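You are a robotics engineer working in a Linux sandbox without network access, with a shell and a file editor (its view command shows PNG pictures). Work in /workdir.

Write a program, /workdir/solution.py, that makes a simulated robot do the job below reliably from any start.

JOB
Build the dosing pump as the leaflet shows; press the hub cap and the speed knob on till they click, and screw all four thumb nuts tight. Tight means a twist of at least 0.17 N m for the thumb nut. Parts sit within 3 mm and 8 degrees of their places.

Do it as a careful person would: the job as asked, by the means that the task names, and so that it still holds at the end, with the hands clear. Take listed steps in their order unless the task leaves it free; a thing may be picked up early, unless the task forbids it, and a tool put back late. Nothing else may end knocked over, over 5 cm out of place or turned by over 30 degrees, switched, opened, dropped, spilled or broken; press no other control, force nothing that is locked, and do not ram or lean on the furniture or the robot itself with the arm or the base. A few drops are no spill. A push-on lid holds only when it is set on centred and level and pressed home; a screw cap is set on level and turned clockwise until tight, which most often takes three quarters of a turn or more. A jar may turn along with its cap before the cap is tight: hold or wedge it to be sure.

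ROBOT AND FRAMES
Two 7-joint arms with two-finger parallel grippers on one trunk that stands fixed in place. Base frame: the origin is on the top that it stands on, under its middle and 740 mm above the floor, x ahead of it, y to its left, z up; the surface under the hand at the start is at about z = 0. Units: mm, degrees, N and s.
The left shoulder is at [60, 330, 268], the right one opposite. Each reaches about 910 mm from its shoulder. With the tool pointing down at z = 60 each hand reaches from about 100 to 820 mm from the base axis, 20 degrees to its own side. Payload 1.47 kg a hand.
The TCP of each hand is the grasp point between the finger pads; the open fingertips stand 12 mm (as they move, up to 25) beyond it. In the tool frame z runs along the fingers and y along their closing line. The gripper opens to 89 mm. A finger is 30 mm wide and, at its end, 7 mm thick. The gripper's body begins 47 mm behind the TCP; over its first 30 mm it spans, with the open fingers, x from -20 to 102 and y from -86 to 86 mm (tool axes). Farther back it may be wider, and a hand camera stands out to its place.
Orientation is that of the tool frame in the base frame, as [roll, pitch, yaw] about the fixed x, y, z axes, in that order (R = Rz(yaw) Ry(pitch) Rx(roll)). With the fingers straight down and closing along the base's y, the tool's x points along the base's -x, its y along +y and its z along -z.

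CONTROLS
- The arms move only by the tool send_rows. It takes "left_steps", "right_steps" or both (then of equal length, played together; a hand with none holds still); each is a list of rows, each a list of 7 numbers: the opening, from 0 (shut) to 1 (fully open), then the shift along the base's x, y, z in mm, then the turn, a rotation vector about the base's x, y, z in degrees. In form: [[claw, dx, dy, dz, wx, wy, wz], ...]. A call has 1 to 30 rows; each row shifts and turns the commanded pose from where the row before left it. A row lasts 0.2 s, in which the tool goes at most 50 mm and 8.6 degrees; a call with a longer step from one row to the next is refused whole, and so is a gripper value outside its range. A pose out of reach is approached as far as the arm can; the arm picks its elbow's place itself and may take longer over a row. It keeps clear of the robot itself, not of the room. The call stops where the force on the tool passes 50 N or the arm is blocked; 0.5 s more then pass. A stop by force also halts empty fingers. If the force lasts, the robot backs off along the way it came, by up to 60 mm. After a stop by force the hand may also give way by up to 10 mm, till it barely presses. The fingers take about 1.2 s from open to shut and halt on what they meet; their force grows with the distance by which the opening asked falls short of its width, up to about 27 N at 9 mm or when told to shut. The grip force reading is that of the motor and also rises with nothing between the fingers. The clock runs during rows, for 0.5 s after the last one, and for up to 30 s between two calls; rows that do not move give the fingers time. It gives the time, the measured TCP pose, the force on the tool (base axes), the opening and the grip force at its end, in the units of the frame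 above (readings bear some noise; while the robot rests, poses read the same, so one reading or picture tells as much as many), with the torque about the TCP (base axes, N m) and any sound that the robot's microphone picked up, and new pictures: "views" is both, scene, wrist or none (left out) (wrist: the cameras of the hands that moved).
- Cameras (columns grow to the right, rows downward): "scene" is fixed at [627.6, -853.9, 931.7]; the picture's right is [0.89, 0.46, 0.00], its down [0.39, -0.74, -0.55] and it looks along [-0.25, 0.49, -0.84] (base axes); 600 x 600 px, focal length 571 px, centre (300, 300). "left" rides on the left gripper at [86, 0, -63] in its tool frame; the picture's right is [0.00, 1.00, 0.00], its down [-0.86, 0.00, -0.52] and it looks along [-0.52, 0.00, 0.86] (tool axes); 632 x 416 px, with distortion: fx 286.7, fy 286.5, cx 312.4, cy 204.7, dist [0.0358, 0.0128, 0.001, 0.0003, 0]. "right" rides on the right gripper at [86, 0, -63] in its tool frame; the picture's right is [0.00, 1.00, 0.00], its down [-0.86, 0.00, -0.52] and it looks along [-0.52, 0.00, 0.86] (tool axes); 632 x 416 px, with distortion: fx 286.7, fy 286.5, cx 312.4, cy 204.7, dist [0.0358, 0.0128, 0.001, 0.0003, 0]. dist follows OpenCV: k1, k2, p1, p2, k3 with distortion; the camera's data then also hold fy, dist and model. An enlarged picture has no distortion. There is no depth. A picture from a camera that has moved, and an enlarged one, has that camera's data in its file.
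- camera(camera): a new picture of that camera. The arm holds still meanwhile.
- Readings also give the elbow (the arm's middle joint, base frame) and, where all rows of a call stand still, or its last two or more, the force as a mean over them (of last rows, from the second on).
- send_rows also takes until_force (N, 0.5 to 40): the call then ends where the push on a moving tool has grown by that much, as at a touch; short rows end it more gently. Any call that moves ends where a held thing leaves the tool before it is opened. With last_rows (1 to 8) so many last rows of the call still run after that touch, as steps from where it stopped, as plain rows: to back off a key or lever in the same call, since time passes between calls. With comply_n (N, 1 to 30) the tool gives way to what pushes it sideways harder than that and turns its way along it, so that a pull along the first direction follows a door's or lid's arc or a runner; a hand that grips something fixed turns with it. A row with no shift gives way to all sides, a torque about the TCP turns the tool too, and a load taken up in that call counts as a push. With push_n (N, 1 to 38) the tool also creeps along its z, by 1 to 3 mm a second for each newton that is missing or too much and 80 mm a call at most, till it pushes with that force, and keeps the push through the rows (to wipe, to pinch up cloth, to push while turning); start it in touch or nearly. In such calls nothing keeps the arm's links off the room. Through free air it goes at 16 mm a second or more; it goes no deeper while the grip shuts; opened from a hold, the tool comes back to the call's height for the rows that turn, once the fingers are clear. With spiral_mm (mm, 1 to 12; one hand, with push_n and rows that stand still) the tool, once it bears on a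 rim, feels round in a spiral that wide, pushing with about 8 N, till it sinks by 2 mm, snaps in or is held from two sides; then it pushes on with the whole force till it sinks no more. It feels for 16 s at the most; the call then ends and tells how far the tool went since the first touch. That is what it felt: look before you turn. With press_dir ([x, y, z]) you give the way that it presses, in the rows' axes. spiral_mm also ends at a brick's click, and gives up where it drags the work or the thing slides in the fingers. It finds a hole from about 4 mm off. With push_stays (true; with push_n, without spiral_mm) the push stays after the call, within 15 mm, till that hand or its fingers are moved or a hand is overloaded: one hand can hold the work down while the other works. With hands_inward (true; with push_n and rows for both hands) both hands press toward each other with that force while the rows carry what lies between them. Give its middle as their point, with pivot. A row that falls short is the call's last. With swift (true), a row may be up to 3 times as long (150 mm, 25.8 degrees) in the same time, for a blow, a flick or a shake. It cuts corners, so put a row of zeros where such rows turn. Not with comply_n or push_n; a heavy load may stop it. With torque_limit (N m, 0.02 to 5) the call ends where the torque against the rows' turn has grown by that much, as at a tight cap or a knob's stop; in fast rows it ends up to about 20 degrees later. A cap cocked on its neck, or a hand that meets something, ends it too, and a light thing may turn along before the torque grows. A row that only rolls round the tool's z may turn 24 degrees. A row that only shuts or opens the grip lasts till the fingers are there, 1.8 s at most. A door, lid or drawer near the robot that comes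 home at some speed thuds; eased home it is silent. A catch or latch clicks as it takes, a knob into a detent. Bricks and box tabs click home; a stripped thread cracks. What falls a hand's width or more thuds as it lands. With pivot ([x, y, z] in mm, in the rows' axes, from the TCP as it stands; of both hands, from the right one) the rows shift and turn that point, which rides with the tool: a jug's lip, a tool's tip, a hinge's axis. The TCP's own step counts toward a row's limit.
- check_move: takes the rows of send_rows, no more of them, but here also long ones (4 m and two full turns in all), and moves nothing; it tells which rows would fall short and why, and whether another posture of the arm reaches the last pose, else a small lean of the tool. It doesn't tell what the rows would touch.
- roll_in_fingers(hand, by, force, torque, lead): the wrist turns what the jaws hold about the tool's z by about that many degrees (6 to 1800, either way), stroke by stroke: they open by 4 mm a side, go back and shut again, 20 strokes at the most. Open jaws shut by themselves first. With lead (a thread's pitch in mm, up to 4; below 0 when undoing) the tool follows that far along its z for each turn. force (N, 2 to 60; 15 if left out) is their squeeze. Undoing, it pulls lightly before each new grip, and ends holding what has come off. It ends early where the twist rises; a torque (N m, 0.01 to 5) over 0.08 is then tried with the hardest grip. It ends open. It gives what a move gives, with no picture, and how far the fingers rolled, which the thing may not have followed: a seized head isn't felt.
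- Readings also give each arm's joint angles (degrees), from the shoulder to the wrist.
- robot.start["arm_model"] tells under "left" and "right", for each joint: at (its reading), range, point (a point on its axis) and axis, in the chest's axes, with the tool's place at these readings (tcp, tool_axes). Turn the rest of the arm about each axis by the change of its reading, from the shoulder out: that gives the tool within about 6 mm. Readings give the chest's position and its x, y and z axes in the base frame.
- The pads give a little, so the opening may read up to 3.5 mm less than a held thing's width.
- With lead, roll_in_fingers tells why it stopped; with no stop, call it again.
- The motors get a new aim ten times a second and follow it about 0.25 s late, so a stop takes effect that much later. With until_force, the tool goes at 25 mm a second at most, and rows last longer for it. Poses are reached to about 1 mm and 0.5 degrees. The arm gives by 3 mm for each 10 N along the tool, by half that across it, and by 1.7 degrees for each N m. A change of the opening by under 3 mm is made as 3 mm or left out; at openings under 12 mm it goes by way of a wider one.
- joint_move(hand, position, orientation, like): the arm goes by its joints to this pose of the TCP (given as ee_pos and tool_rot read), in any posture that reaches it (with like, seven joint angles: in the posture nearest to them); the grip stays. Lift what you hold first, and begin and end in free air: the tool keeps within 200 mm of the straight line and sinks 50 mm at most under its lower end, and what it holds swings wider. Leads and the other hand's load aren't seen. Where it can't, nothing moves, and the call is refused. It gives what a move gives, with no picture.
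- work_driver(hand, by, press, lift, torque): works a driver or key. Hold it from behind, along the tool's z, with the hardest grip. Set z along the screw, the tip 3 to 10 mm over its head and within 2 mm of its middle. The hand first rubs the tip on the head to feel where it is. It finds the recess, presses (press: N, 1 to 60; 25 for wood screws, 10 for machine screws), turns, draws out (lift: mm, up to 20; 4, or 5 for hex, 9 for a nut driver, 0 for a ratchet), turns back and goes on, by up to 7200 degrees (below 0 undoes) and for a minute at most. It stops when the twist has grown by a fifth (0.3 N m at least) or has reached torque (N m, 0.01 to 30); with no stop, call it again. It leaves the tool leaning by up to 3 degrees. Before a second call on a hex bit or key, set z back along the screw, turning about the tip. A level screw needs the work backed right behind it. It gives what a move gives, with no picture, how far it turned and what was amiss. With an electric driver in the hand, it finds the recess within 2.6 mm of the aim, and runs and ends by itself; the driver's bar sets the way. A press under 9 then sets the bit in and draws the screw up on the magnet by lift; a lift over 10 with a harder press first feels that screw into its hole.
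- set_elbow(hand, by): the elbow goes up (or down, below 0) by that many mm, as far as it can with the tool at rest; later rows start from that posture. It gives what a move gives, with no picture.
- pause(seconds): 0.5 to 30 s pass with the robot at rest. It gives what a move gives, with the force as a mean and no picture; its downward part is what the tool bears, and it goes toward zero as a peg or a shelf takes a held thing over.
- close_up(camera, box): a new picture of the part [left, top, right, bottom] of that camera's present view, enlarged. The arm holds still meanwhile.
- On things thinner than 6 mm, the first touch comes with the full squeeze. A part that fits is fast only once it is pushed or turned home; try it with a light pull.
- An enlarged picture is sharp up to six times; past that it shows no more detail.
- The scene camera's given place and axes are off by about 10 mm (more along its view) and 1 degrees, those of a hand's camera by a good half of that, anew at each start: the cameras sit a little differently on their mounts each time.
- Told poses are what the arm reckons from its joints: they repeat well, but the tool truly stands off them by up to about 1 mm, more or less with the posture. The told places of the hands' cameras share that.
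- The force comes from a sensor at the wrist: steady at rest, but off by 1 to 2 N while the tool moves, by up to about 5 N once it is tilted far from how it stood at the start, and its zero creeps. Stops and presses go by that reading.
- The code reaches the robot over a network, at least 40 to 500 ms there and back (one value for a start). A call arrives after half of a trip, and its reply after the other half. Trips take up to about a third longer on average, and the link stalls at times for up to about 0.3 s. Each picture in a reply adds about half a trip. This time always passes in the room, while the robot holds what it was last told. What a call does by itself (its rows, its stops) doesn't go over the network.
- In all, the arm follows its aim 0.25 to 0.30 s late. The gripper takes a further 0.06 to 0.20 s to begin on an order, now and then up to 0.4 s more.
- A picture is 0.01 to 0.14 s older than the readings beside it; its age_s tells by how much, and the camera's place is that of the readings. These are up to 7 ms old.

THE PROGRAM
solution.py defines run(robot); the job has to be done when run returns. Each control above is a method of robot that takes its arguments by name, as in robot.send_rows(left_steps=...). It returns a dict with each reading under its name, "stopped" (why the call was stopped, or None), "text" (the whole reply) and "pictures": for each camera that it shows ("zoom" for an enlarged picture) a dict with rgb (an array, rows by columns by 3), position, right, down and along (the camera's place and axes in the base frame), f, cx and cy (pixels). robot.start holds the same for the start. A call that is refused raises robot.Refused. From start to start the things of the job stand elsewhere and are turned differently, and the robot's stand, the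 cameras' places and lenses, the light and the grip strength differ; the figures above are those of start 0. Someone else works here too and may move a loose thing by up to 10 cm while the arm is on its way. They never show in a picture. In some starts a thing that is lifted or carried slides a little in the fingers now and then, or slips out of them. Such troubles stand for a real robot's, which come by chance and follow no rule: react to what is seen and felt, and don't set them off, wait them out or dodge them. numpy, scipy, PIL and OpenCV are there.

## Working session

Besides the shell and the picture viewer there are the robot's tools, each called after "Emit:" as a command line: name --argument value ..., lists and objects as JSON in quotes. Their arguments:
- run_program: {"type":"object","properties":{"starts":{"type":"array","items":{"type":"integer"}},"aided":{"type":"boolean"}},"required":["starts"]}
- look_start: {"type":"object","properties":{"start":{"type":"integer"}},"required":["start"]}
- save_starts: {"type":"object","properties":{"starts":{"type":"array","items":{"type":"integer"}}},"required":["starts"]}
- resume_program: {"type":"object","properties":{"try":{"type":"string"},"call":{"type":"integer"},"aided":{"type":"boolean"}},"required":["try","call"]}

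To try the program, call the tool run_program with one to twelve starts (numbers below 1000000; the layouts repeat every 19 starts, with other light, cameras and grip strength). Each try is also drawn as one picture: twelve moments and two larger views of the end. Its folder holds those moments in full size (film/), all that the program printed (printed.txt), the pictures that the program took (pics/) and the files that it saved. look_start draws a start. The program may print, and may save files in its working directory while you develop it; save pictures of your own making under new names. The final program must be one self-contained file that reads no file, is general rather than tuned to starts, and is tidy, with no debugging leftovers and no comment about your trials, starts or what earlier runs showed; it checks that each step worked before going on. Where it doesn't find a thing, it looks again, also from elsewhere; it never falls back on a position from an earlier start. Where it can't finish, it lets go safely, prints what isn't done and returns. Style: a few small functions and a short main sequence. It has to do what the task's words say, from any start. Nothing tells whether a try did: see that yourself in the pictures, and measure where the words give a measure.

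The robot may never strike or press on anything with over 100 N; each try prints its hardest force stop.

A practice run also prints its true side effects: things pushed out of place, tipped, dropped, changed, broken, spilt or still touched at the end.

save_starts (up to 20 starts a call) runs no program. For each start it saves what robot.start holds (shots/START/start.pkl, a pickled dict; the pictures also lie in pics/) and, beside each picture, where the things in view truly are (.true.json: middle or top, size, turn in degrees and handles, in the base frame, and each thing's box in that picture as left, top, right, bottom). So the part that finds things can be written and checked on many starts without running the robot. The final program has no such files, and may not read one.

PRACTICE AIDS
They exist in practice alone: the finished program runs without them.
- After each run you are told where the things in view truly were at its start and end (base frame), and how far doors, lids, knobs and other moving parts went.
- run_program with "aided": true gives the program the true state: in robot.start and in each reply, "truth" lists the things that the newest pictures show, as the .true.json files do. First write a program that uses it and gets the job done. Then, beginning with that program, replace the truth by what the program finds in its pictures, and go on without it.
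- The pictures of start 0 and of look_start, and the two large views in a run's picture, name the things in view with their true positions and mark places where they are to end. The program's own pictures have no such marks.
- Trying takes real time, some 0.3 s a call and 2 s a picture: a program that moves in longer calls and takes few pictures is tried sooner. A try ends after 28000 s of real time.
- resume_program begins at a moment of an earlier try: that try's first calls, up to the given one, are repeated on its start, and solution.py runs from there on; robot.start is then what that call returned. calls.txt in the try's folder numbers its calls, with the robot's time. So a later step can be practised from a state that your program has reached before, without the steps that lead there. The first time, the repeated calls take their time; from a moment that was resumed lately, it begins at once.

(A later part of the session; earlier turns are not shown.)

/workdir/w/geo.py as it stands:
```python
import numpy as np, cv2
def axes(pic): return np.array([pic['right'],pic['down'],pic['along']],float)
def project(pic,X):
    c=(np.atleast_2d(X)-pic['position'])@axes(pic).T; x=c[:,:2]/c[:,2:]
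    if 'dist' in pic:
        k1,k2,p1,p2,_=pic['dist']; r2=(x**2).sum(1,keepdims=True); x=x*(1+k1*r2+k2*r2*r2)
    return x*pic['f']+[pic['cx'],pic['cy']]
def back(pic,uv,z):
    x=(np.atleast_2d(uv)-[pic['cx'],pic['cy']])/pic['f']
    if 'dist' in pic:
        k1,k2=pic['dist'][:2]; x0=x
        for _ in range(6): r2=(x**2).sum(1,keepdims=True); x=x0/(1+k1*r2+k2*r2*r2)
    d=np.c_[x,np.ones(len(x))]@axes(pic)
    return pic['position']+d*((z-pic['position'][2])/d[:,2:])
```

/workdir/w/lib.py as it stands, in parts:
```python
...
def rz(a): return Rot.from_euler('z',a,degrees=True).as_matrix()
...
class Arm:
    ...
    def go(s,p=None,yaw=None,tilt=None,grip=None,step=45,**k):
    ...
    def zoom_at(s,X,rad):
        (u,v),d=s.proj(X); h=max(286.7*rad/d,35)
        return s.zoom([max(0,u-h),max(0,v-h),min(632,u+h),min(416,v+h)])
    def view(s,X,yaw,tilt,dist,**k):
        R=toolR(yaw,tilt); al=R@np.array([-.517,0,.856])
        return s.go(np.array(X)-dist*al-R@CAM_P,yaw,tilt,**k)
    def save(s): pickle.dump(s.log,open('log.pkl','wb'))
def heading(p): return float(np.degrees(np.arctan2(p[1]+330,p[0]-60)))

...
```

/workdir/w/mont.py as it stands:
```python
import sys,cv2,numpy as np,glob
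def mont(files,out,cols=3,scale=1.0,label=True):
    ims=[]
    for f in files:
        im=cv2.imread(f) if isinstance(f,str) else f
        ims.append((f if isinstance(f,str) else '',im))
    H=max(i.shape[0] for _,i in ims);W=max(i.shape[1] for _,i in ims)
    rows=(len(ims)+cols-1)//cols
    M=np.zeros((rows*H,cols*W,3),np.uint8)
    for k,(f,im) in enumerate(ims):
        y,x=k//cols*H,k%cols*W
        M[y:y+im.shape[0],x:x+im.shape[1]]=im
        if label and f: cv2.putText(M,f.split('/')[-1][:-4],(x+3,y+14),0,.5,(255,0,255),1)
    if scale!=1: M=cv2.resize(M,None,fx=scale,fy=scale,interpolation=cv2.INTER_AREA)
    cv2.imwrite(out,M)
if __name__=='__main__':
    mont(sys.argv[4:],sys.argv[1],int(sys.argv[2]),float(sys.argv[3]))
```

```bash
cd /workdir; cat > w/cal0.py <<'E'
import sys; sys.path.insert(0,'w')
import pickle,numpy as np,cv2
from scipy.optimize import least_squares
from scipy.spatial.transform import Rotation as Rot
from geo import *; from lib import rz
L=pickle.load(open('w/layouts.pkl','rb'))
def corrected(pic,m):
    A=axes(pic); q=dict(pic); q['position']=pic['position']+m[:3]@A
    A2=(A.T@Rot.from_rotvec(m[3:6],degrees=True).as_matrix()).T
    q['right'],q['down'],q['along']=A2; return q
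def ortho(pic,c,R,half,s,z):
    g=np.mgrid[half[1]:-half[1]:-1/s,-half[0]:half[0]:1/s]; P=np.stack([g[1],g[0],0*g[0]+z],-1).reshape(-1,3)@R.T+c
    uv=project(pic,P).reshape(*g.shape[1:],2).astype(np.float32)-.5
    return cv2.remap(pic['rgb'],uv[...,0],uv[...,1],cv2.INTER_CUBIC)
if __name__=='__main__':
  for s in (11,12,18):
    log=pickle.load(open(f'runs/007_start{s}/log.pkl','rb'))[:32]
    m=[t for t in L[s] if t['name']=='pump motor'][0]; M=np.array(m['centre']); M[2]=0; Rm=rz(m['yaw'])
    nom=[(65+22.5*np.cos(a),22.5*np.sin(a)) for a in np.radians(np.arange(0,360,30))]+[(-48,-56),(-12,-56)]
    nom=np.array(nom); obs=[]
    for k,e in enumerate(log):
        pic=e['pic']; rgb=pic['rgb'].astype(np.float32)
        if pic['f']<600 and 0: continue
        g=rgb[...,1]+rgb[...,0]; sc=pic['f']/np.linalg.norm(pic['position']-M-[0,0,60])
        th=cv2.morphologyEx(g,cv2.MORPH_TOPHAT,np.ones((int(sc*4)|1,)*2,np.uint8))
        uv=project(pic,np.c_[nom[:12],np.full(12,60)]@Rm.T+M)
        n,lab,st,ce=cv2.connectedComponentsWithStats((th>60).astype(np.uint8))
        c=[]
        for i in range(1,n):
            if 2<st[i,4]/sc**2<14:
                w=cv2.dilate((lab==i).astype(np.uint8),np.ones((3,3)))*np.maximum(th-15,0); yy,xx=np.mgrid[:g.shape[0],:g.shape[1]]
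                c.append([(w*xx).sum()/w.sum()+.5,(w*yy).sum()/w.sum()+.5])
        if len(c)<6: continue
        c=np.array(c); best=max(((np.linalg.norm(uv[:,None]+(p-q)-c,axis=2).min(1)<1.3*sc).sum()-np.linalg.norm(p-q)/sc*.01,tuple(p-q)) for p in c for q in uv if np.linalg.norm(p-q)<14*sc) if any(np.linalg.norm(p-q)<14*sc for p in c for q in uv) else (0,0)
        if best[0]<8.5: continue
        D=np.linalg.norm(uv[:,None]+best[1]-c,axis=2)
        obs+=[(k,j,c[D[j].argmin()]) for j in range(12) if D[j].min()<1.3*sc]
    def res(x):
        r=[];C={}
        for k,j,c in obs:
            if k not in C: C[k]=corrected(log[k]['pic'],x)
            a=np.radians(30*j); P=rz(x[9])@[x[10]*np.cos(a),x[10]*np.sin(a),0]+x[6:9]
            off=x[11:13] if 'dist' in C[k] else 0
            r.append((project(C[k],P)[0]+off-c)/C[k]['f']*np.linalg.norm(P-C[k]['position']))
        return np.ravel(r)
    x0=np.r_[np.zeros(6),M+Rm@[65,0,60],m['yaw'],22.5,0,0]
    o=least_squares(res,x0,loss='soft_l1',f_scale=.3); r=res(o.x).reshape(-1,2)
    print(s,len(obs),'mount',o.x[:6].round(2),'dial',(Rm.T@(o.x[6:9]-M)).round(2),'yaw',(o.x[9]-m['yaw']).round(2),'r',o.x[10].round(3),'off',o.x[11:].round(2),'rms',r.std().round(3), 'ticks',np.bincount([j for _,j,_ in obs]))
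    print('  ',{k:tuple(r[[i for i,ob in enumerate(obs) if ob[0]==k]].mean(0).round(2).tolist()) for k in sorted({ob[0] for ob in obs})})
    pickle.dump(o.x,open(f'w/cal{s}.pkl','wb'))
E
python3 w/cal0.py
```

```text
11 0 mount [0. 0. 0. 0. 0. 0.] dial [65. -0. 60.] yaw 0.0 r 22.5 off [0. 0.] rms nan ticks []
   {}
12 0 mount [0. 0. 0. 0. 0. 0.] dial [65.  0. 60.] yaw 0.0 r 22.5 off [0. 0.] rms nan ticks []
   {}
18 0 mount [0. 0. 0. 0. 0. 0.] dial [65.  0. 60.] yaw 0.0 r 22.5 off [0. 0.] rms nan ticks []
   {}
numpy/_core/_methods.py:222: RuntimeWarning: Degrees of freedom <= 0 for slice
  ret = _var(a, axis=axis, dtype=dtype, out=out, ddof=ddof,
numpy/_core/_methods.py:180: RuntimeWarning: invalid value encountered in divide
  arrmean = um.true_divide(arrmean, div, out=arrmean,
numpy/_core/_methods.py:214: RuntimeWarning: invalid value encountered in scalar divide
  ret = ret.dtype.type(ret / rcount)
```

```bash
cd /workdir; cat >> w/cal0.py <<'E'
def grid(im,half,s,step=10):
    im=np.ascontiguousarray(im[...,::-1]); o=im.copy()
    for x in np.arange(-(half[0]//step)*step,half[0],step):
        u=int(round((x+half[0])*s)); cv2.line(o,(u,0),(u,im.shape[0]),(255,0,255),1); cv2.putText(im,'%g'%x,(u+2,12),0,.4,(0,255,0),1)
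    for y in np.arange(-(half[1]//step)*step,half[1],step):
        v=int(round((half[1]-y)*s)); cv2.line(o,(0,v),(im.shape[1],v),(255,0,255),1); cv2.putText(im,'%g'%y,(2,v-2),0,.4,(0,255,0),1)
    return cv2.addWeighted(im,.7,o,.3,0)
E
python3 - <<'E'
import sys; sys.path.insert(0,'/workdir/w')
from cal0 import *
log=pickle.load(open('runs/007_start11/log.pkl','rb'))
m=[t for t in L[11] if t['name']=='pump motor'][0]; M=np.array(m['centre']); M[2]=0
cv2.imwrite('w/m1.png',grid(ortho(log[23]['pic'],M,rz(m['yaw']),(105,75),4,60),(105,75),4))
E
```

```text
(no output)
```

View /workdir/w/m1.png

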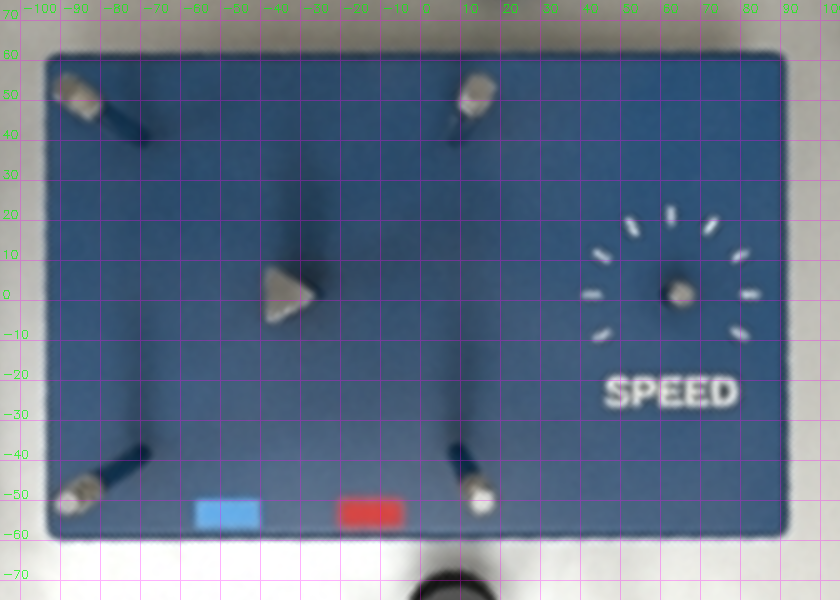

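```bash
cd /workdir; sed -i 's/65+22.5\*np.cos(a),22.5\*np.sin(a)/65+20.5*np.cos(a),20.5*np.sin(a)/; s/np.full(12,60)/np.full(12,55)/; s/best\[0\]<8.5/best[0]<6.5/; s/for j in range(12) if D/for j in (11,0,1,2,3,4,5,6,7) if D/' w/cal0.py; python3 w/cal0.py 2>&1 | sed 's/np.float64//g'
```

```text
11 220 mount [ 2.41 -0.25 -4.72  0.18 -0.14  0.37] dial [65.26  0.93 62.84] yaw -0.29 r 19.933 off [0.05 0.19] rms 0.169 ticks [23 25 25 25 25 25 24 24  0  0  0 24]
   {1: (-0.05, 0.03), 2: (0.04, 0.06), 3: (0.02, 0.07), 6: (-0.08, 0.02), 8: (0.09, -0.12), 9: (0.06, -0.0), 10: (0.1, -0.0), 12: (0.09, -0.02), 13: (0.04, -0.07), 14: (0.12, -0.03), 15: (0.11, -0.06), 16: (-0.2, 0.06), 17: (-0.2, -0.12), 18: (-0.11, -0.02), 19: (-0.19, 0.02), 20: (-0.12, -0.15), 21: (-0.01, -0.14), 22: (-0.08, -0.16), 23: (0.07, 0.05), 24: (0.01, 0.14), 25: (-0.03, 0.06), 26: (-0.23, 0.04), 27: (-0.11, 0.17), 29: (0.55, 0.11), 30: (0.58, 0.12)}
12 229 mount [ 3.03 -1.62 -1.47 -0.15 -0.21  0.47] dial [63.8   1.04 62.9 ] yaw 0.25 r 19.946 off [0.07 0.07] rms 0.182 ticks [24 26 26 25 25 26 26 26  0  0  0 25]
   {0: (-0.01, -0.02), 2: (-0.05, 0.01), 3: (-0.1, 0.0), 4: (0.15, 0.1), 5: (-0.01, 0.13), 6: (0.05, 0.15), 7: (-0.01, 0.13), 8: (0.16, -0.17), 9: (0.05, -0.15), 10: (0.13, -0.11), 11: (0.13, -0.15), 12: (-0.18, -0.21), 13: (-0.18, -0.1), 14: (-0.1, -0.07), 15: (-0.11, -0.08), 16: (-0.16, 0.32), 18: (-0.08, 0.57), 20: (0.12, -0.03), 21: (-0.0, -0.02), 22: (-0.02, -0.07), 23: (-0.25, 0.04), 24: (-0.16, -0.06), 26: (0.13, 0.06), 27: (0.1, 0.13), 30: (0.25, 0.1), 31: (0.28, -0.04)}
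18 182 mount [-3.44 -0.64 -7.13  0.24 -0.26 -0.68] dial [63.99 -0.36 62.61] yaw -0.43 r 20.065 off [0.04 0.13] rms 0.099 ticks [20 21 21 21 21 21 20 20  0  0  0 17]
   {0: (-0.12, 0.01), 1: (-0.14, -0.06), 2: (-0.05, -0.03), 3: (-0.08, -0.07), 4: (-0.0, -0.02), 5: (0.07, 0.06), 6: (0.09, 0.07), 7: (0.06, 0.07), 14: (0.0, 0.18), 16: (0.05, -0.04), 17: (0.04, -0.06), 18: (0.08, -0.01), 19: (0.03, -0.03), 20: (0.01, -0.08), 21: (-0.04, 0.01), 22: (0.01, -0.03), 23: (0.05, 0.09), 24: (-0.02, -0.04), 26: (0.02, 0.04), 27: (-0.0, 0.02), 28: (-0.04, 0.01)}
```

```bash
cd /workdir; cat > solution.py <<'E'
import sys; sys.path.insert(0,'/workdir/w')
from lib import *
import os
def run(robot):
    sys.stdout=open("log.txt","w",buffering=1)
    s=int(os.getcwd().split('start')[1])%19
    L=pickle.load(open('/workdir/w/layouts.pkl','rb'))[s]
    l=Arm(robot,'left'); l.go([l.p[0],l.p[1],400]); l.go([230,170,560])
    a=Arm(robot)
    a.go([a.p[0],a.p[1],380])
    def get(n,i=0): return np.array([t for t in L if t['name']==n][i]['centre'])
    m=[t for t in L if t['name']=='pump motor'][0]; M=np.array(m['centre']); M[2]=62; Rm=rz(m['yaw'])
    H=[t for t in L if t['name']=='track housing'][0]
    todo=[('shaft',M+Rm@[-30,0,40],22,190),('dial',M+Rm@[65,0,6],25,220),('stud',M+Rm@[10,40,66],18,170),('housing',get('track housing')+[0,0,20],70,200),('slots',get('track housing')+rz(H['yaw'])@[0,-42,22],35,170),
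      ('nut',get('thumb nut'),18,170),('cover',get('pump cover'),70,190),('outlet',get('outlet fitting'),26,170),('cap',get('hub cap'),18,200),('knob',get('speed knob'),20,170),
      ('washer',get('thrust washer'),22,170),('keeper',get('keeper disc'),34,170),('drive',get('drive disc'),34,170),('pin',get('roller pin',1)+[0,0,5],18,170),('roller',[t for t in L if t['name']=='roller' and t['centre'][1]<-150][0]['centre'],18,190)]
    for n,X,rad,d in todo:
        X=np.array(X); h=heading(X)
        a.go([a.p[0],a.p[1],230]); a.go([X[0],X[1],230],h+180,0)
        for y,t in ((180,31),(120,0),(240,0),(180,-15)):
            if n=='roller' and y==240: y=200
            a.view(X,h+y,t,d); a.zoom_at(X,rad); a.log[-1]['name']=n
    a.save()
E
```

```text
(no output)
```

Emit:
run_program --starts '[12]'

```text
start 12: the program ran to its end; ended at 258 s after 153 calls; force stops 0; side effects: none; picture: runs/009_start12/film.png
truly, at the start (base frame, mm): pump motor middle [280.0, -359.0, 69.0], turned 128.0 degrees; thrust washer middle [270.0, -124.0, 22.0], turned -46.0 degrees; drive disc middle [170.0, -19.0, 25.0], turned -46.0 degrees; roller pin middle [119.0, -67.0, 22.0], turned -46.0 degrees; roller middle [110.0, 48.0, 10.0], turned 27.0 degrees; roller pin middle [154.0, -104.0, 22.0], turned -46.0 degrees; roller pin middle [188.0, -140.0, 22.0], turned -46.0 degrees; roller middle [49.0, -206.0, 10.0], turned -110.0 degrees; keeper disc middle [221.0, -73.0, 24.0], turned -46.0 degrees; track housing middle [447.0, -441.0, 28.0], turned -46.0 degrees; inlet fitting middle [771.0, -519.0, 9.0], turned -130.0 degrees; outlet fitting middle [511.0, -634.0, 15.0], turned 105.0 degrees; pump cover middle [668.0, -413.0, 30.0], turned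 -42.0 degrees; hub cap middle [533.0, -404.0, 7.0], turned 174.0 degrees; speed knob middle [418.0, -159.0, 9.0], turned 172.0 degrees; thumb nut middle [620.0, -490.0, 20.0], turned -46.0 degrees
truly, at the end (base frame, mm): pump motor middle [280.0, -359.0, 69.0], turned 128.0 degrees; drive disc middle [170.0, -19.0, 25.0], turned -46.0 degrees; roller pin middle [119.0, -67.0, 22.0], turned -46.0 degrees; roller middle [110.0, 48.0, 10.0], turned 27.0 degrees; roller pin middle [154.0, -104.0, 22.0], turned -46.0 degrees; roller pin middle [188.0, -140.0, 22.0], turned -46.0 degrees; roller middle [49.0, -206.0, 10.0], turned -110.0 degrees; keeper disc middle [221.0, -73.0, 24.0], turned -46.0 degrees; track housing middle [447.0, -441.0, 28.0], turned -46.0 degrees; inlet fitting middle [771.0, -519.0, 9.0], turned -130.0 degrees; outlet fitting middle [511.0, -634.0, 15.0], turned 105.0 degrees; pump cover middle [668.0, -413.0, 30.0], turned -42.0 degrees; hub cap middle [533.0, -404.0, 7.0], turned 174.0 degrees; speed knob middle [418.0, -159.0, 9.0], turned 172.0 degrees; thumb nut middle [552.0, -338.0, 8.0], turned -5.0 degrees; rotor parts board middle [182.0, -111.0, 10.0], turned -46.0 degrees
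```

```bash
cd /workdir; awk '{print}' runs/009_start12/log.txt | grep -c stopped; python3 - <<'E'
import sys; sys.path.insert(0,'w')
import pickle,numpy as np
from mont import mont
log=pickle.load(open('runs/009_start12/log.pkl','rb'))
sel=[e['pic']['rgb'][:,108:524,::-1] for i,e in enumerate(log) if e['name'] in ('shaft','dial','stud','slots','nut','outlet','cap','pin','drive') ]
mont(sel,'w/m1.png',8,.6)
E
```

```text
0
```

View /workdir/w/m1.png

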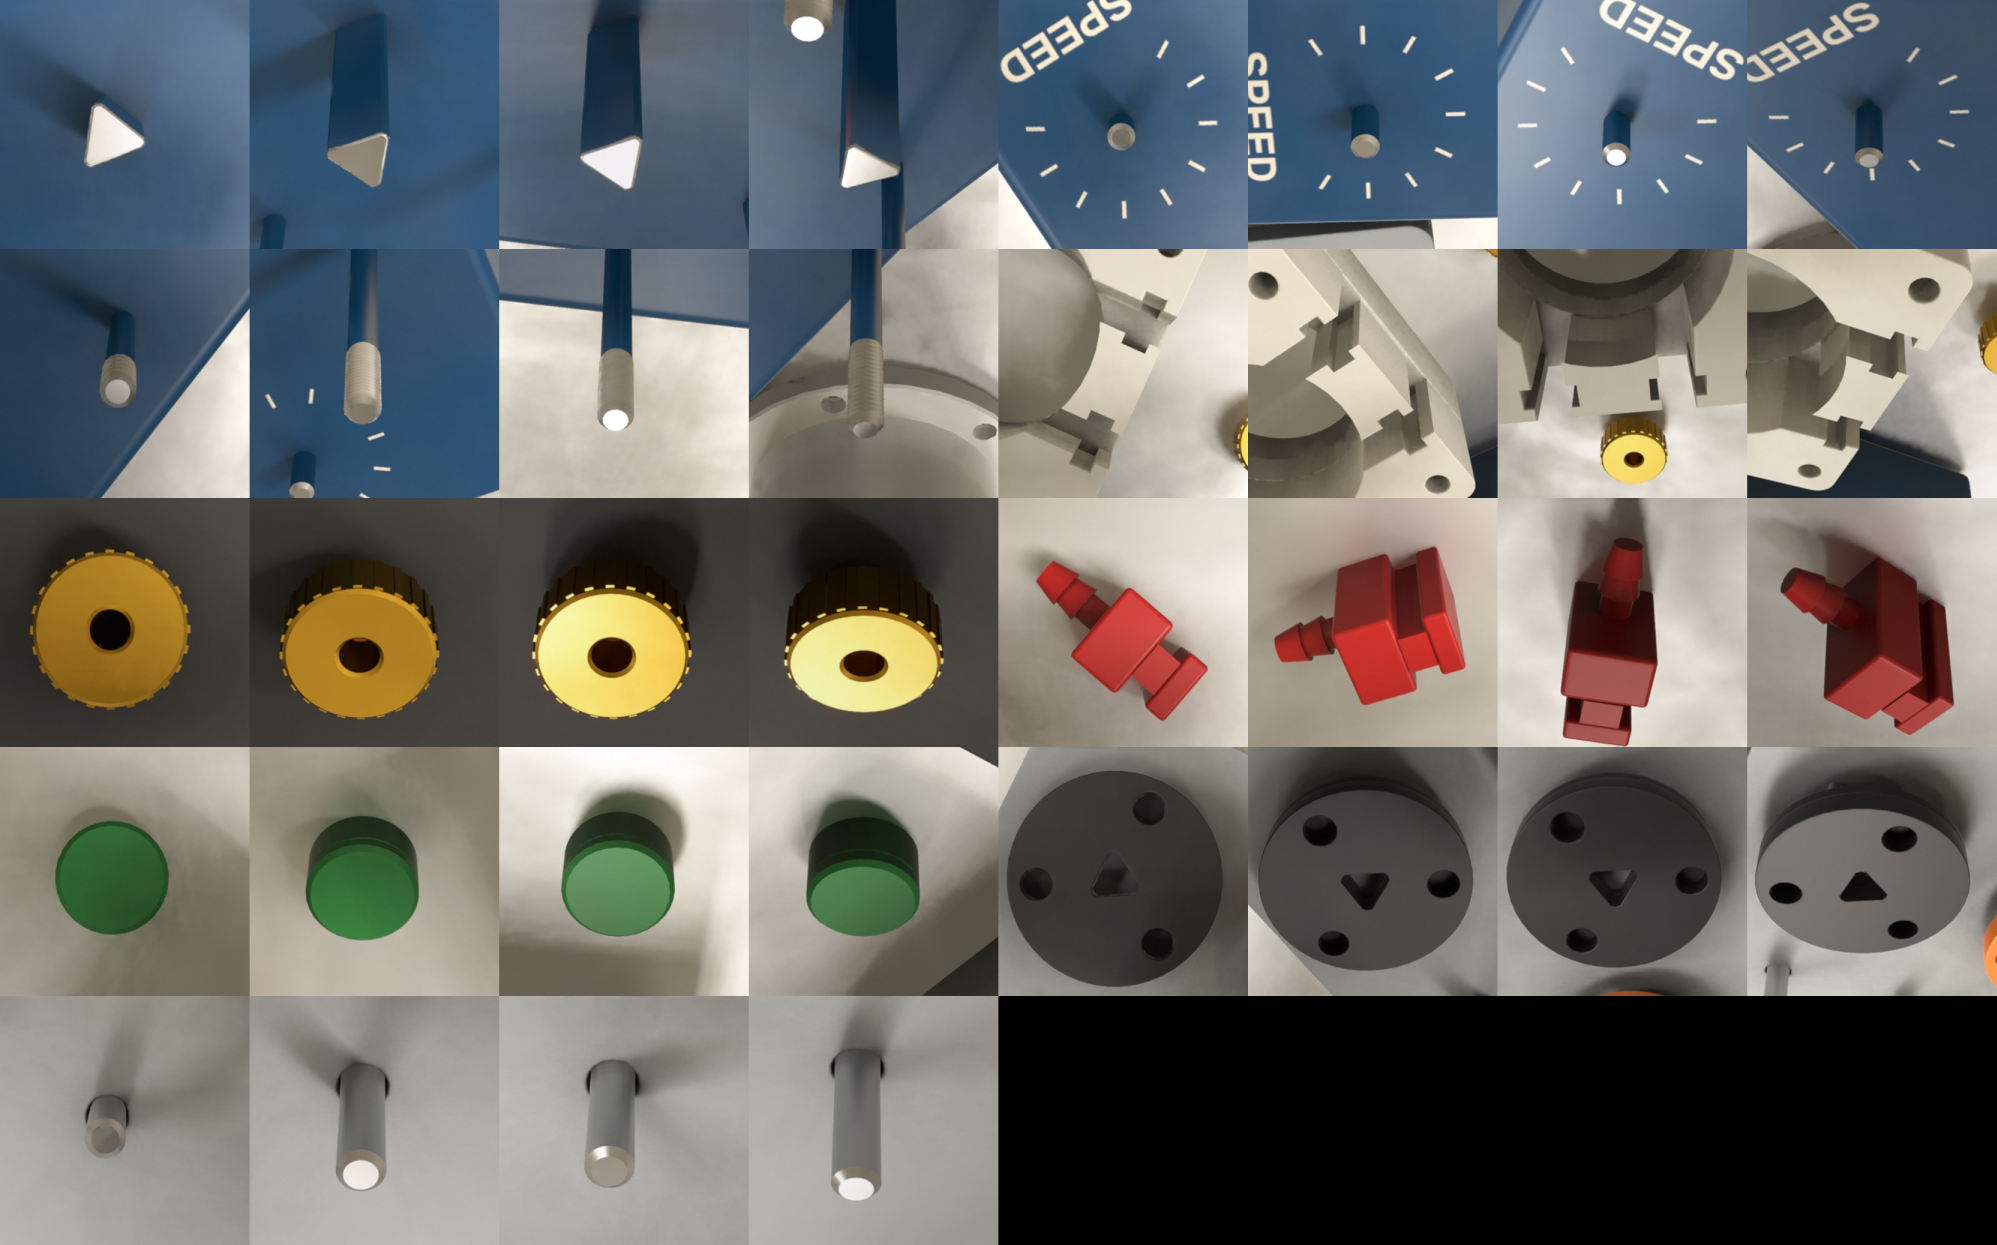

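```bash
cd /workdir; ls; ls w; cat w/lib.py; cat w/geo.py; cat w/cal0.py; cat w/mont.py; cat solution.py
```

```text
pics
runs
shots
solution.py
start0
w
__pycache__
cal0.py
cal11.pkl
cal12.pkl
cal18.pkl
geo.py
layouts.pkl
leaf0.png
leaf1.png
leaf2.png
lib.py
list.py
m1.png
m2.png
m3.png
merge.py
mont.py
nuts.py
sc0.png
sc12.png
sc18.png
sc6.png
import numpy as np, time, pickle
from scipy.spatial.transform import Rotation as Rot
R0=np.array([[-1.,0,0],[0,1,0],[0,0,-1]])
CAM_P=np.array([86.,0,-63])
def rz(a): return Rot.from_euler('z',a,degrees=True).as_matrix()
def ry(a): return Rot.from_euler('y',a,degrees=True).as_matrix()
def toolR(yaw,tilt=0): return rz(yaw)@ry(tilt)@R0
class Arm:
    def __init__(s,robot,side='right'):
        s.r=robot; s.side=side; s.read(robot.start); s.cp=s.p.copy(); s.grip=1.0
        h=np.degrees(np.arctan2(s.p[1]+330,s.p[0]-60))
        y=np.degrees(np.arctan2(s.R[0,1]*-1,s.R[1,1]))
        s.yaw=h+(y-h)%360 if side=='right' else y
        s.tilt=0; s.want=(s.yaw,0); s.cR=s.R.copy(); s.log=[]
    def read(s,r):
        s.last=r
        s.p=np.array(r[s.side+'_ee_pos'],float); s.R=Rot.from_euler('xyz',r[s.side+'_tool_rot'],degrees=True).as_matrix()
        s.F=np.array(r[s.side+'_ft_force']); s.w=r[s.side+'_width']; s.q=np.array(r[s.side+'_joint angles'])
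    def rows(s,rows,**k):
        r=s.r.send_rows(**{s.side+'_steps':[[float(a) for a in x] for x in rows]},**k); s.read(r); return r
    def go(s,p=None,yaw=None,tilt=None,grip=None,step=45,**k):
        p=s.cp if p is None else np.array(p,float); yaw=s.want[0] if yaw is None else yaw; tilt=s.want[1] if tilt is None else tilt; s.want=(yaw,tilt)
        if grip is not None: s.grip=grip
        y0=np.degrees(np.arctan2(-s.R[0,1],s.R[1,1])); s.yaw=s.yaw+(y0-s.yaw+180)%360-180
        s.tilt=np.degrees(np.arctan2(s.R[2,0],-s.R[2,2])); s.cp=s.p.copy()
        n=int(max(1,np.ceil(np.linalg.norm(p-s.cp)/step),np.ceil(np.hypot(yaw-s.yaw,tilt-s.tilt)/7.5)))
        rows=[];Rp=s.R
        for i in range(1,n+1):
            R=toolR(s.yaw+(yaw-s.yaw)*i/n,s.tilt+(tilt-s.tilt)*i/n)
            rows.append([s.grip,*((p-s.cp)/n),*Rot.from_matrix(R@Rp.T).as_rotvec(degrees=True)]);Rp=R
        t=time.time()
        for i in range(0,n,30):
            r=s.rows(rows[i:i+30],**k)
            if r['stopped']: break
        s.cp=p.copy();s.cR=Rp;s.yaw=yaw;s.tilt=tilt
        print('go',np.round(p,1),yaw,tilt,'n',n,'err',np.round(s.p-p,1),np.round(Rot.from_matrix(s.R@Rp.T).as_rotvec(degrees=True),1),'F',s.F,'w',s.w,'q',s.q,'rt %.1f'%(time.time()-t),'t',r['time'],r['stopped'] or '')
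        if r['stopped']: s.cp=s.p.copy(); s.cR=s.R.copy()
        return r
    def cam(s):
        t=time.time(); r=s.r.camera(camera=s.side); pic=r['pictures'][s.side]; s.pic=pic
        s.log.append(dict(pic=pic,p=s.p,R=s.R,w=s.w,truth=r.get('truth'),kind='cam')); return pic
    def zoom(s,box):
        t=time.time(); r=s.r.close_up(camera=s.side,box=[int(b) for b in box]); pic=r['pictures']['zoom']
        s.log.append(dict(pic=pic,p=s.p,R=s.R,w=s.w,truth=r.get('truth'),kind='zoom',box=box)); return pic
    def proj(s,X):
        d=s.R.T@(np.array(X,float)-s.p)-CAM_P
        c=np.array([d[1],-.856*d[0]-.517*d[2],-.517*d[0]+.856*d[2]])
        return np.array([312.4+286.7*c[0]/c[2],204.7+286.7*c[1]/c[2]]),c[2]
    def zoom_at(s,X,rad):
        (u,v),d=s.proj(X); h=max(286.7*rad/d,35)
        return s.zoom([max(0,u-h),max(0,v-h),min(632,u+h),min(416,v+h)])
    def view(s,X,yaw,tilt,dist,**k):
        R=toolR(yaw,tilt); al=R@np.array([-.517,0,.856])
        return s.go(np.array(X)-dist*al-R@CAM_P,yaw,tilt,**k)
    def save(s): pickle.dump(s.log,open('log.pkl','wb'))
def heading(p): return float(np.degrees(np.arctan2(p[1]+330,p[0]-60)))

def polar(h,r,z): return np.array([60+r*np.cos(np.radians(h)),-330+r*np.sin(np.radians(h)),z])
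def place_cam(a,C,yaw,tilt): return a.go(np.array(C)-toolR(yaw,tilt)@CAM_P,yaw,tilt)
import numpy as np, cv2
def axes(pic): return np.array([pic['right'],pic['down'],pic['along']],float)
def project(pic,X):
    c=(np.atleast_2d(X)-pic['position'])@axes(pic).T; x=c[:,:2]/c[:,2:]
    if 'dist' in pic:
        k1,k2,p1,p2,_=pic['dist']; r2=(x**2).sum(1,keepdims=True); x=x*(1+k1*r2+k2*r2*r2)
    return x*pic['f']+[pic['cx'],pic['cy']]
def back(pic,uv,z):
    x=(np.atleast_2d(uv)-[pic['cx'],pic['cy']])/pic['f']
    if 'dist' in pic:
        k1,k2=pic['dist'][:2]; x0=x
        for _ in range(6): r2=(x**2).sum(1,keepdims=True); x=x0/(1+k1*r2+k2*r2*r2)
    d=np.c_[x,np.ones(len(x))]@axes(pic)
    return pic['position']+d*((z-pic['position'][2])/d[:,2:])
import sys; sys.path.insert(0,'w')
import pickle,numpy as np,cv2
from scipy.optimize import least_squares
from scipy.spatial.transform import Rotation as Rot
from geo import *; from lib import rz
L=pickle.load(open('w/layouts.pkl','rb'))
def corrected(pic,m):
    A=axes(pic); q=dict(pic); q['position']=pic['position']+m[:3]@A
    A2=(A.T@Rot.from_rotvec(m[3:6],degrees=True).as_matrix()).T
    q['right'],q['down'],q['along']=A2; return q
def ortho(pic,c,R,half,s,z):
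    g=np.mgrid[half[1]:-half[1]:-1/s,-half[0]:half[0]:1/s]; P=np.stack([g[1],g[0],0*g[0]+z],-1).reshape(-1,3)@R.T+c
    uv=project(pic,P).reshape(*g.shape[1:],2).astype(np.float32)-.5
    return cv2.remap(pic['rgb'],uv[...,0],uv[...,1],cv2.INTER_CUBIC)
if __name__=='__main__':
  for s in (11,12,18):
    log=pickle.load(open(f'runs/007_start{s}/log.pkl','rb'))[:32]
    m=[t for t in L[s] if t['name']=='pump motor'][0]; M=np.array(m['centre']); M[2]=0; Rm=rz(m['yaw'])
    nom=[(65+20.5*np.cos(a),20.5*np.sin(a)) for a in np.radians(np.arange(0,360,30))]+[(-48,-56),(-12,-56)]
    nom=np.array(nom); obs=[]
    for k,e in enumerate(log):
        pic=e['pic']; rgb=pic['rgb'].astype(np.float32)
        if pic['f']<600 and 0: continue
        g=rgb[...,1]+rgb[...,0]; sc=pic['f']/np.linalg.norm(pic['position']-M-[0,0,60])
        th=cv2.morphologyEx(g,cv2.MORPH_TOPHAT,np.ones((int(sc*4)|1,)*2,np.uint8))
        uv=project(pic,np.c_[nom[:12],np.full(12,55)]@Rm.T+M)
        n,lab,st,ce=cv2.connectedComponentsWithStats((th>60).astype(np.uint8))
        c=[]
        for i in range(1,n):
            if 2<st[i,4]/sc**2<14:
                w=cv2.dilate((lab==i).astype(np.uint8),np.ones((3,3)))*np.maximum(th-15,0); yy,xx=np.mgrid[:g.shape[0],:g.shape[1]]
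                c.append([(w*xx).sum()/w.sum()+.5,(w*yy).sum()/w.sum()+.5])
        if len(c)<6: continue
        c=np.array(c); best=max(((np.linalg.norm(uv[:,None]+(p-q)-c,axis=2).min(1)<1.3*sc).sum()-np.linalg.norm(p-q)/sc*.01,tuple(p-q)) for p in c for q in uv if np.linalg.norm(p-q)<14*sc) if any(np.linalg.norm(p-q)<14*sc for p in c for q in uv) else (0,0)
        if best[0]<6.5: continue
        D=np.linalg.norm(uv[:,None]+best[1]-c,axis=2)
        obs+=[(k,j,c[D[j].argmin()]) for j in (11,0,1,2,3,4,5,6,7) if D[j].min()<1.3*sc]
    def res(x):
        r=[];C={}
        for k,j,c in obs:
            if k not in C: C[k]=corrected(log[k]['pic'],x)
            a=np.radians(30*j); P=rz(x[9])@[x[10]*np.cos(a),x[10]*np.sin(a),0]+x[6:9]
            off=x[11:13] if 'dist' in C[k] else 0
            r.append((project(C[k],P)[0]+off-c)/C[k]['f']*np.linalg.norm(P-C[k]['position']))
        return np.ravel(r)
    x0=np.r_[np.zeros(6),M+Rm@[65,0,60],m['yaw'],22.5,0,0]
    o=least_squares(res,x0,loss='soft_l1',f_scale=.3); r=res(o.x).reshape(-1,2)
    print(s,len(obs),'mount',o.x[:6].round(2),'dial',(Rm.T@(o.x[6:9]-M)).round(2),'yaw',(o.x[9]-m['yaw']).round(2),'r',o.x[10].round(3),'off',o.x[11:].round(2),'rms',r.std().round(3), 'ticks',np.bincount([j for _,j,_ in obs]))
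    print('  ',{k:tuple(r[[i for i,ob in enumerate(obs) if ob[0]==k]].mean(0).round(2).tolist()) for k in sorted({ob[0] for ob in obs})})
    pickle.dump(o.x,open(f'w/cal{s}.pkl','wb'))
def grid(im,half,s,step=10):
    im=np.ascontiguousarray(im[...,::-1]); o=im.copy()
    for x in np.arange(-(half[0]//step)*step,half[0],step):
        u=int(round((x+half[0])*s)); cv2.line(o,(u,0),(u,im.shape[0]),(255,0,255),1); cv2.putText(im,'%g'%x,(u+2,12),0,.4,(0,255,0),1)
    for y in np.arange(-(half[1]//step)*step,half[1],step):
        v=int(round((half[1]-y)*s)); cv2.line(o,(0,v),(im.shape[1],v),(255,0,255),1); cv2.putText(im,'%g'%y,(2,v-2),0,.4,(0,255,0),1)
    return cv2.addWeighted(im,.7,o,.3,0)
import sys,cv2,numpy as np,glob
def mont(files,out,cols=3,scale=1.0,label=True):
    ims=[]
    for f in files:
        im=cv2.imread(f) if isinstance(f,str) else f
        ims.append((f if isinstance(f,str) else '',im))
    H=max(i.shape[0] for _,i in ims);W=max(i.shape[1] for _,i in ims)
    rows=(len(ims)+cols-1)//cols
    M=np.zeros((rows*H,cols*W,3),np.uint8)
    for k,(f,im) in enumerate(ims):
        y,x=k//cols*H,k%cols*W
        M[y:y+im.shape[0],x:x+im.shape[1]]=im
        if label and f: cv2.putText(M,f.split('/')[-1][:-4],(x+3,y+14),0,.5,(255,0,255),1)
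    if scale!=1: M=cv2.resize(M,None,fx=scale,fy=scale,interpolation=cv2.INTER_AREA)
    cv2.imwrite(out,M)
if __name__=='__main__':
    mont(sys.argv[4:],sys.argv[1],int(sys.argv[2]),float(sys.argv[3]))
import sys; sys.path.insert(0,'/workdir/w')
from lib import *
import os
def run(robot):
    sys.stdout=open("log.txt","w",buffering=1)
    s=int(os.getcwd().split('start')[1])%19
    L=pickle.load(open('/workdir/w/layouts.pkl','rb'))[s]
    l=Arm(robot,'left'); l.go([l.p[0],l.p[1],400]); l.go([230,170,560])
    a=Arm(robot)
    a.go([a.p[0],a.p[1],380])
    def get(n,i=0): return np.array([t for t in L if t['name']==n][i]['centre'])
    m=[t for t in L if t['name']=='pump motor'][0]; M=np.array(m['centre']); M[2]=62; Rm=rz(m['yaw'])
    H=[t for t in L if t['name']=='track housing'][0]
    todo=[('shaft',M+Rm@[-30,0,40],22,190),('dial',M+Rm@[65,0,6],25,220),('stud',M+Rm@[10,40,66],18,170),('housing',get('track housing')+[0,0,20],70,200),('slots',get('track housing')+rz(H['yaw'])@[0,-42,22],35,170),
      ('nut',get('thumb nut'),18,170),('cover',get('pump cover'),70,190),('outlet',get('outlet fitting'),26,170),('cap',get('hub cap'),18,200),('knob',get('speed knob'),20,170),
      ('washer',get('thrust washer'),22,170),('keeper',get('keeper disc'),34,170),('drive',get('drive disc'),34,170),('pin',get('roller pin',1)+[0,0,5],18,170),('roller',[t for t in L if t['name']=='roller' and t['centre'][1]<-150][0]['centre'],18,190)]
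    for n,X,rad,d in todo:
        X=np.array(X); h=heading(X)
        a.go([a.p[0],a.p[1],230]); a.go([X[0],X[1],230],h+180,0)
        for y,t in ((180,31),(120,0),(240,0),(180,-15)):
            if n=='roller' and y==240: y=200
            a.view(X,h+y,t,d); a.zoom_at(X,rad); a.log[-1]['name']=n
    a.save()
```

```bash
cd /workdir; cat > w/show9.py <<'E'
import sys; sys.path.insert(0,'w')
import pickle,numpy as np,cv2
from mont import mont
log=pickle.load(open('runs/009_start12/log.pkl','rb'))
names=sys.argv[2:]
ims=[np.ascontiguousarray(e['pic']['rgb'][...,::-1]) for n in names for e in log if e.get('name')==n]
mont(ims,sys.argv[1],4,0.75)
E
python3 w/show9.py w/m1.png shaft dial stud slots outlet; python3 -c "
import pickle
L=pickle.load(open('w/layouts.pkl','rb'))
for t in L[12]: print(t)
"
```

```text
{'name': 'pump motor', 'centre': [280.0, -359.0, 69.0], 'size': [190.0, 125.0, 138.0], 'yaw': 128.0, 'tilt': 0, 'foot_top_z': [0.0, 138.0]}
{'name': 'thrust washer', 'centre': [270.0, -124.0, 22.0], 'size': [30.0, 30.0, 4.0], 'yaw': -46.0, 'tilt': 0, 'foot_top_z': [20.0, 24.0]}
{'name': 'drive disc', 'centre': [170.0, -19.0, 25.0], 'size': [58.0, 58.0, 9.0], 'yaw': -46.0, 'tilt': 0, 'foot_top_z': [20.0, 29.0]}
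{'name': 'roller pin', 'centre': [119.0, -67.0, 22.0], 'size': [8.0, 8.0, 36.0], 'yaw': -46.0, 'tilt': 0, 'foot_top_z': [4.0, 40.0]}
{'name': 'roller', 'centre': [110.0, 48.0, 10.0], 'size': [18.0, 17.0, 20.0], 'yaw': 27.0, 'tilt': 0, 'foot_top_z': [0.0, 20.0]}
{'name': 'roller pin', 'centre': [154.0, -104.0, 22.0], 'size': [8.0, 8.0, 36.0], 'yaw': -46.0, 'tilt': 0, 'foot_top_z': [4.0, 40.0]}
{'name': 'roller pin', 'centre': [188.0, -140.0, 22.0], 'size': [8.0, 8.0, 36.0], 'yaw': -46.0, 'tilt': 0, 'foot_top_z': [4.0, 40.0]}
{'name': 'roller', 'centre': [49.0, -206.0, 10.0], 'size': [18.0, 17.0, 20.0], 'yaw': -110.0, 'tilt': 0, 'foot_top_z': [0.0, 20.0]}
{'name': 'keeper disc', 'centre': [221.0, -73.0, 24.0], 'size': [58.0, 58.0, 7.0], 'yaw': -46.0, 'tilt': 0, 'foot_top_z': [20.0, 27.0]}
{'name': 'track housing', 'centre': [447.0, -441.0, 28.0], 'size': [100.0, 100.0, 56.0], 'yaw': -46.0, 'tilt': 0, 'foot_top_z': [0.0, 56.0]}
{'name': 'inlet fitting', 'centre': [771.0, -519.0, 9.0], 'size': [18.0, 39.0, 29.0], 'yaw': -130.0, 'tilt': 90, 'foot_top_z': [0.0, 18.0]}
{'name': 'outlet fitting', 'centre': [511.0, -634.0, 15.0], 'size': [18.0, 39.0, 29.0], 'yaw': 105.0, 'tilt': 0, 'foot_top_z': [0.0, 29.0]}
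{'name': 'pump cover', 'centre': [668.0, -413.0, 30.0], 'size': [100.0, 100.0, 20.0], 'yaw': -42.0, 'tilt': 0, 'foot_top_z': [20.0, 40.0]}
{'name': 'hub cap', 'centre': [533.0, -404.0, 7.0], 'size': [22.0, 22.0, 13.0], 'yaw': 174.0, 'tilt': 0, 'foot_top_z': [0.0, 13.0]}
{'name': 'speed knob', 'centre': [418.0, -159.0, 9.0], 'size': [28.0, 28.0, 18.0], 'yaw': 172.0, 'tilt': 0, 'foot_top_z': [0.0, 18.0]}
{'name': 'thumb nut', 'centre': [620.0, -490.0, 20.0], 'size': [25.0, 25.0, 16.0], 'yaw': -46.0, 'tilt': 0, 'foot_top_z': [12.0, 28.0]}
{'name': 'roller', 'centre': [79.0, -9.0, 9.0], 'size': [18.0, 17.0, 20.0], 'yaw': 45.0, 'tilt': 90, 'foot_top_z': [-4.0, 21.0]}
```

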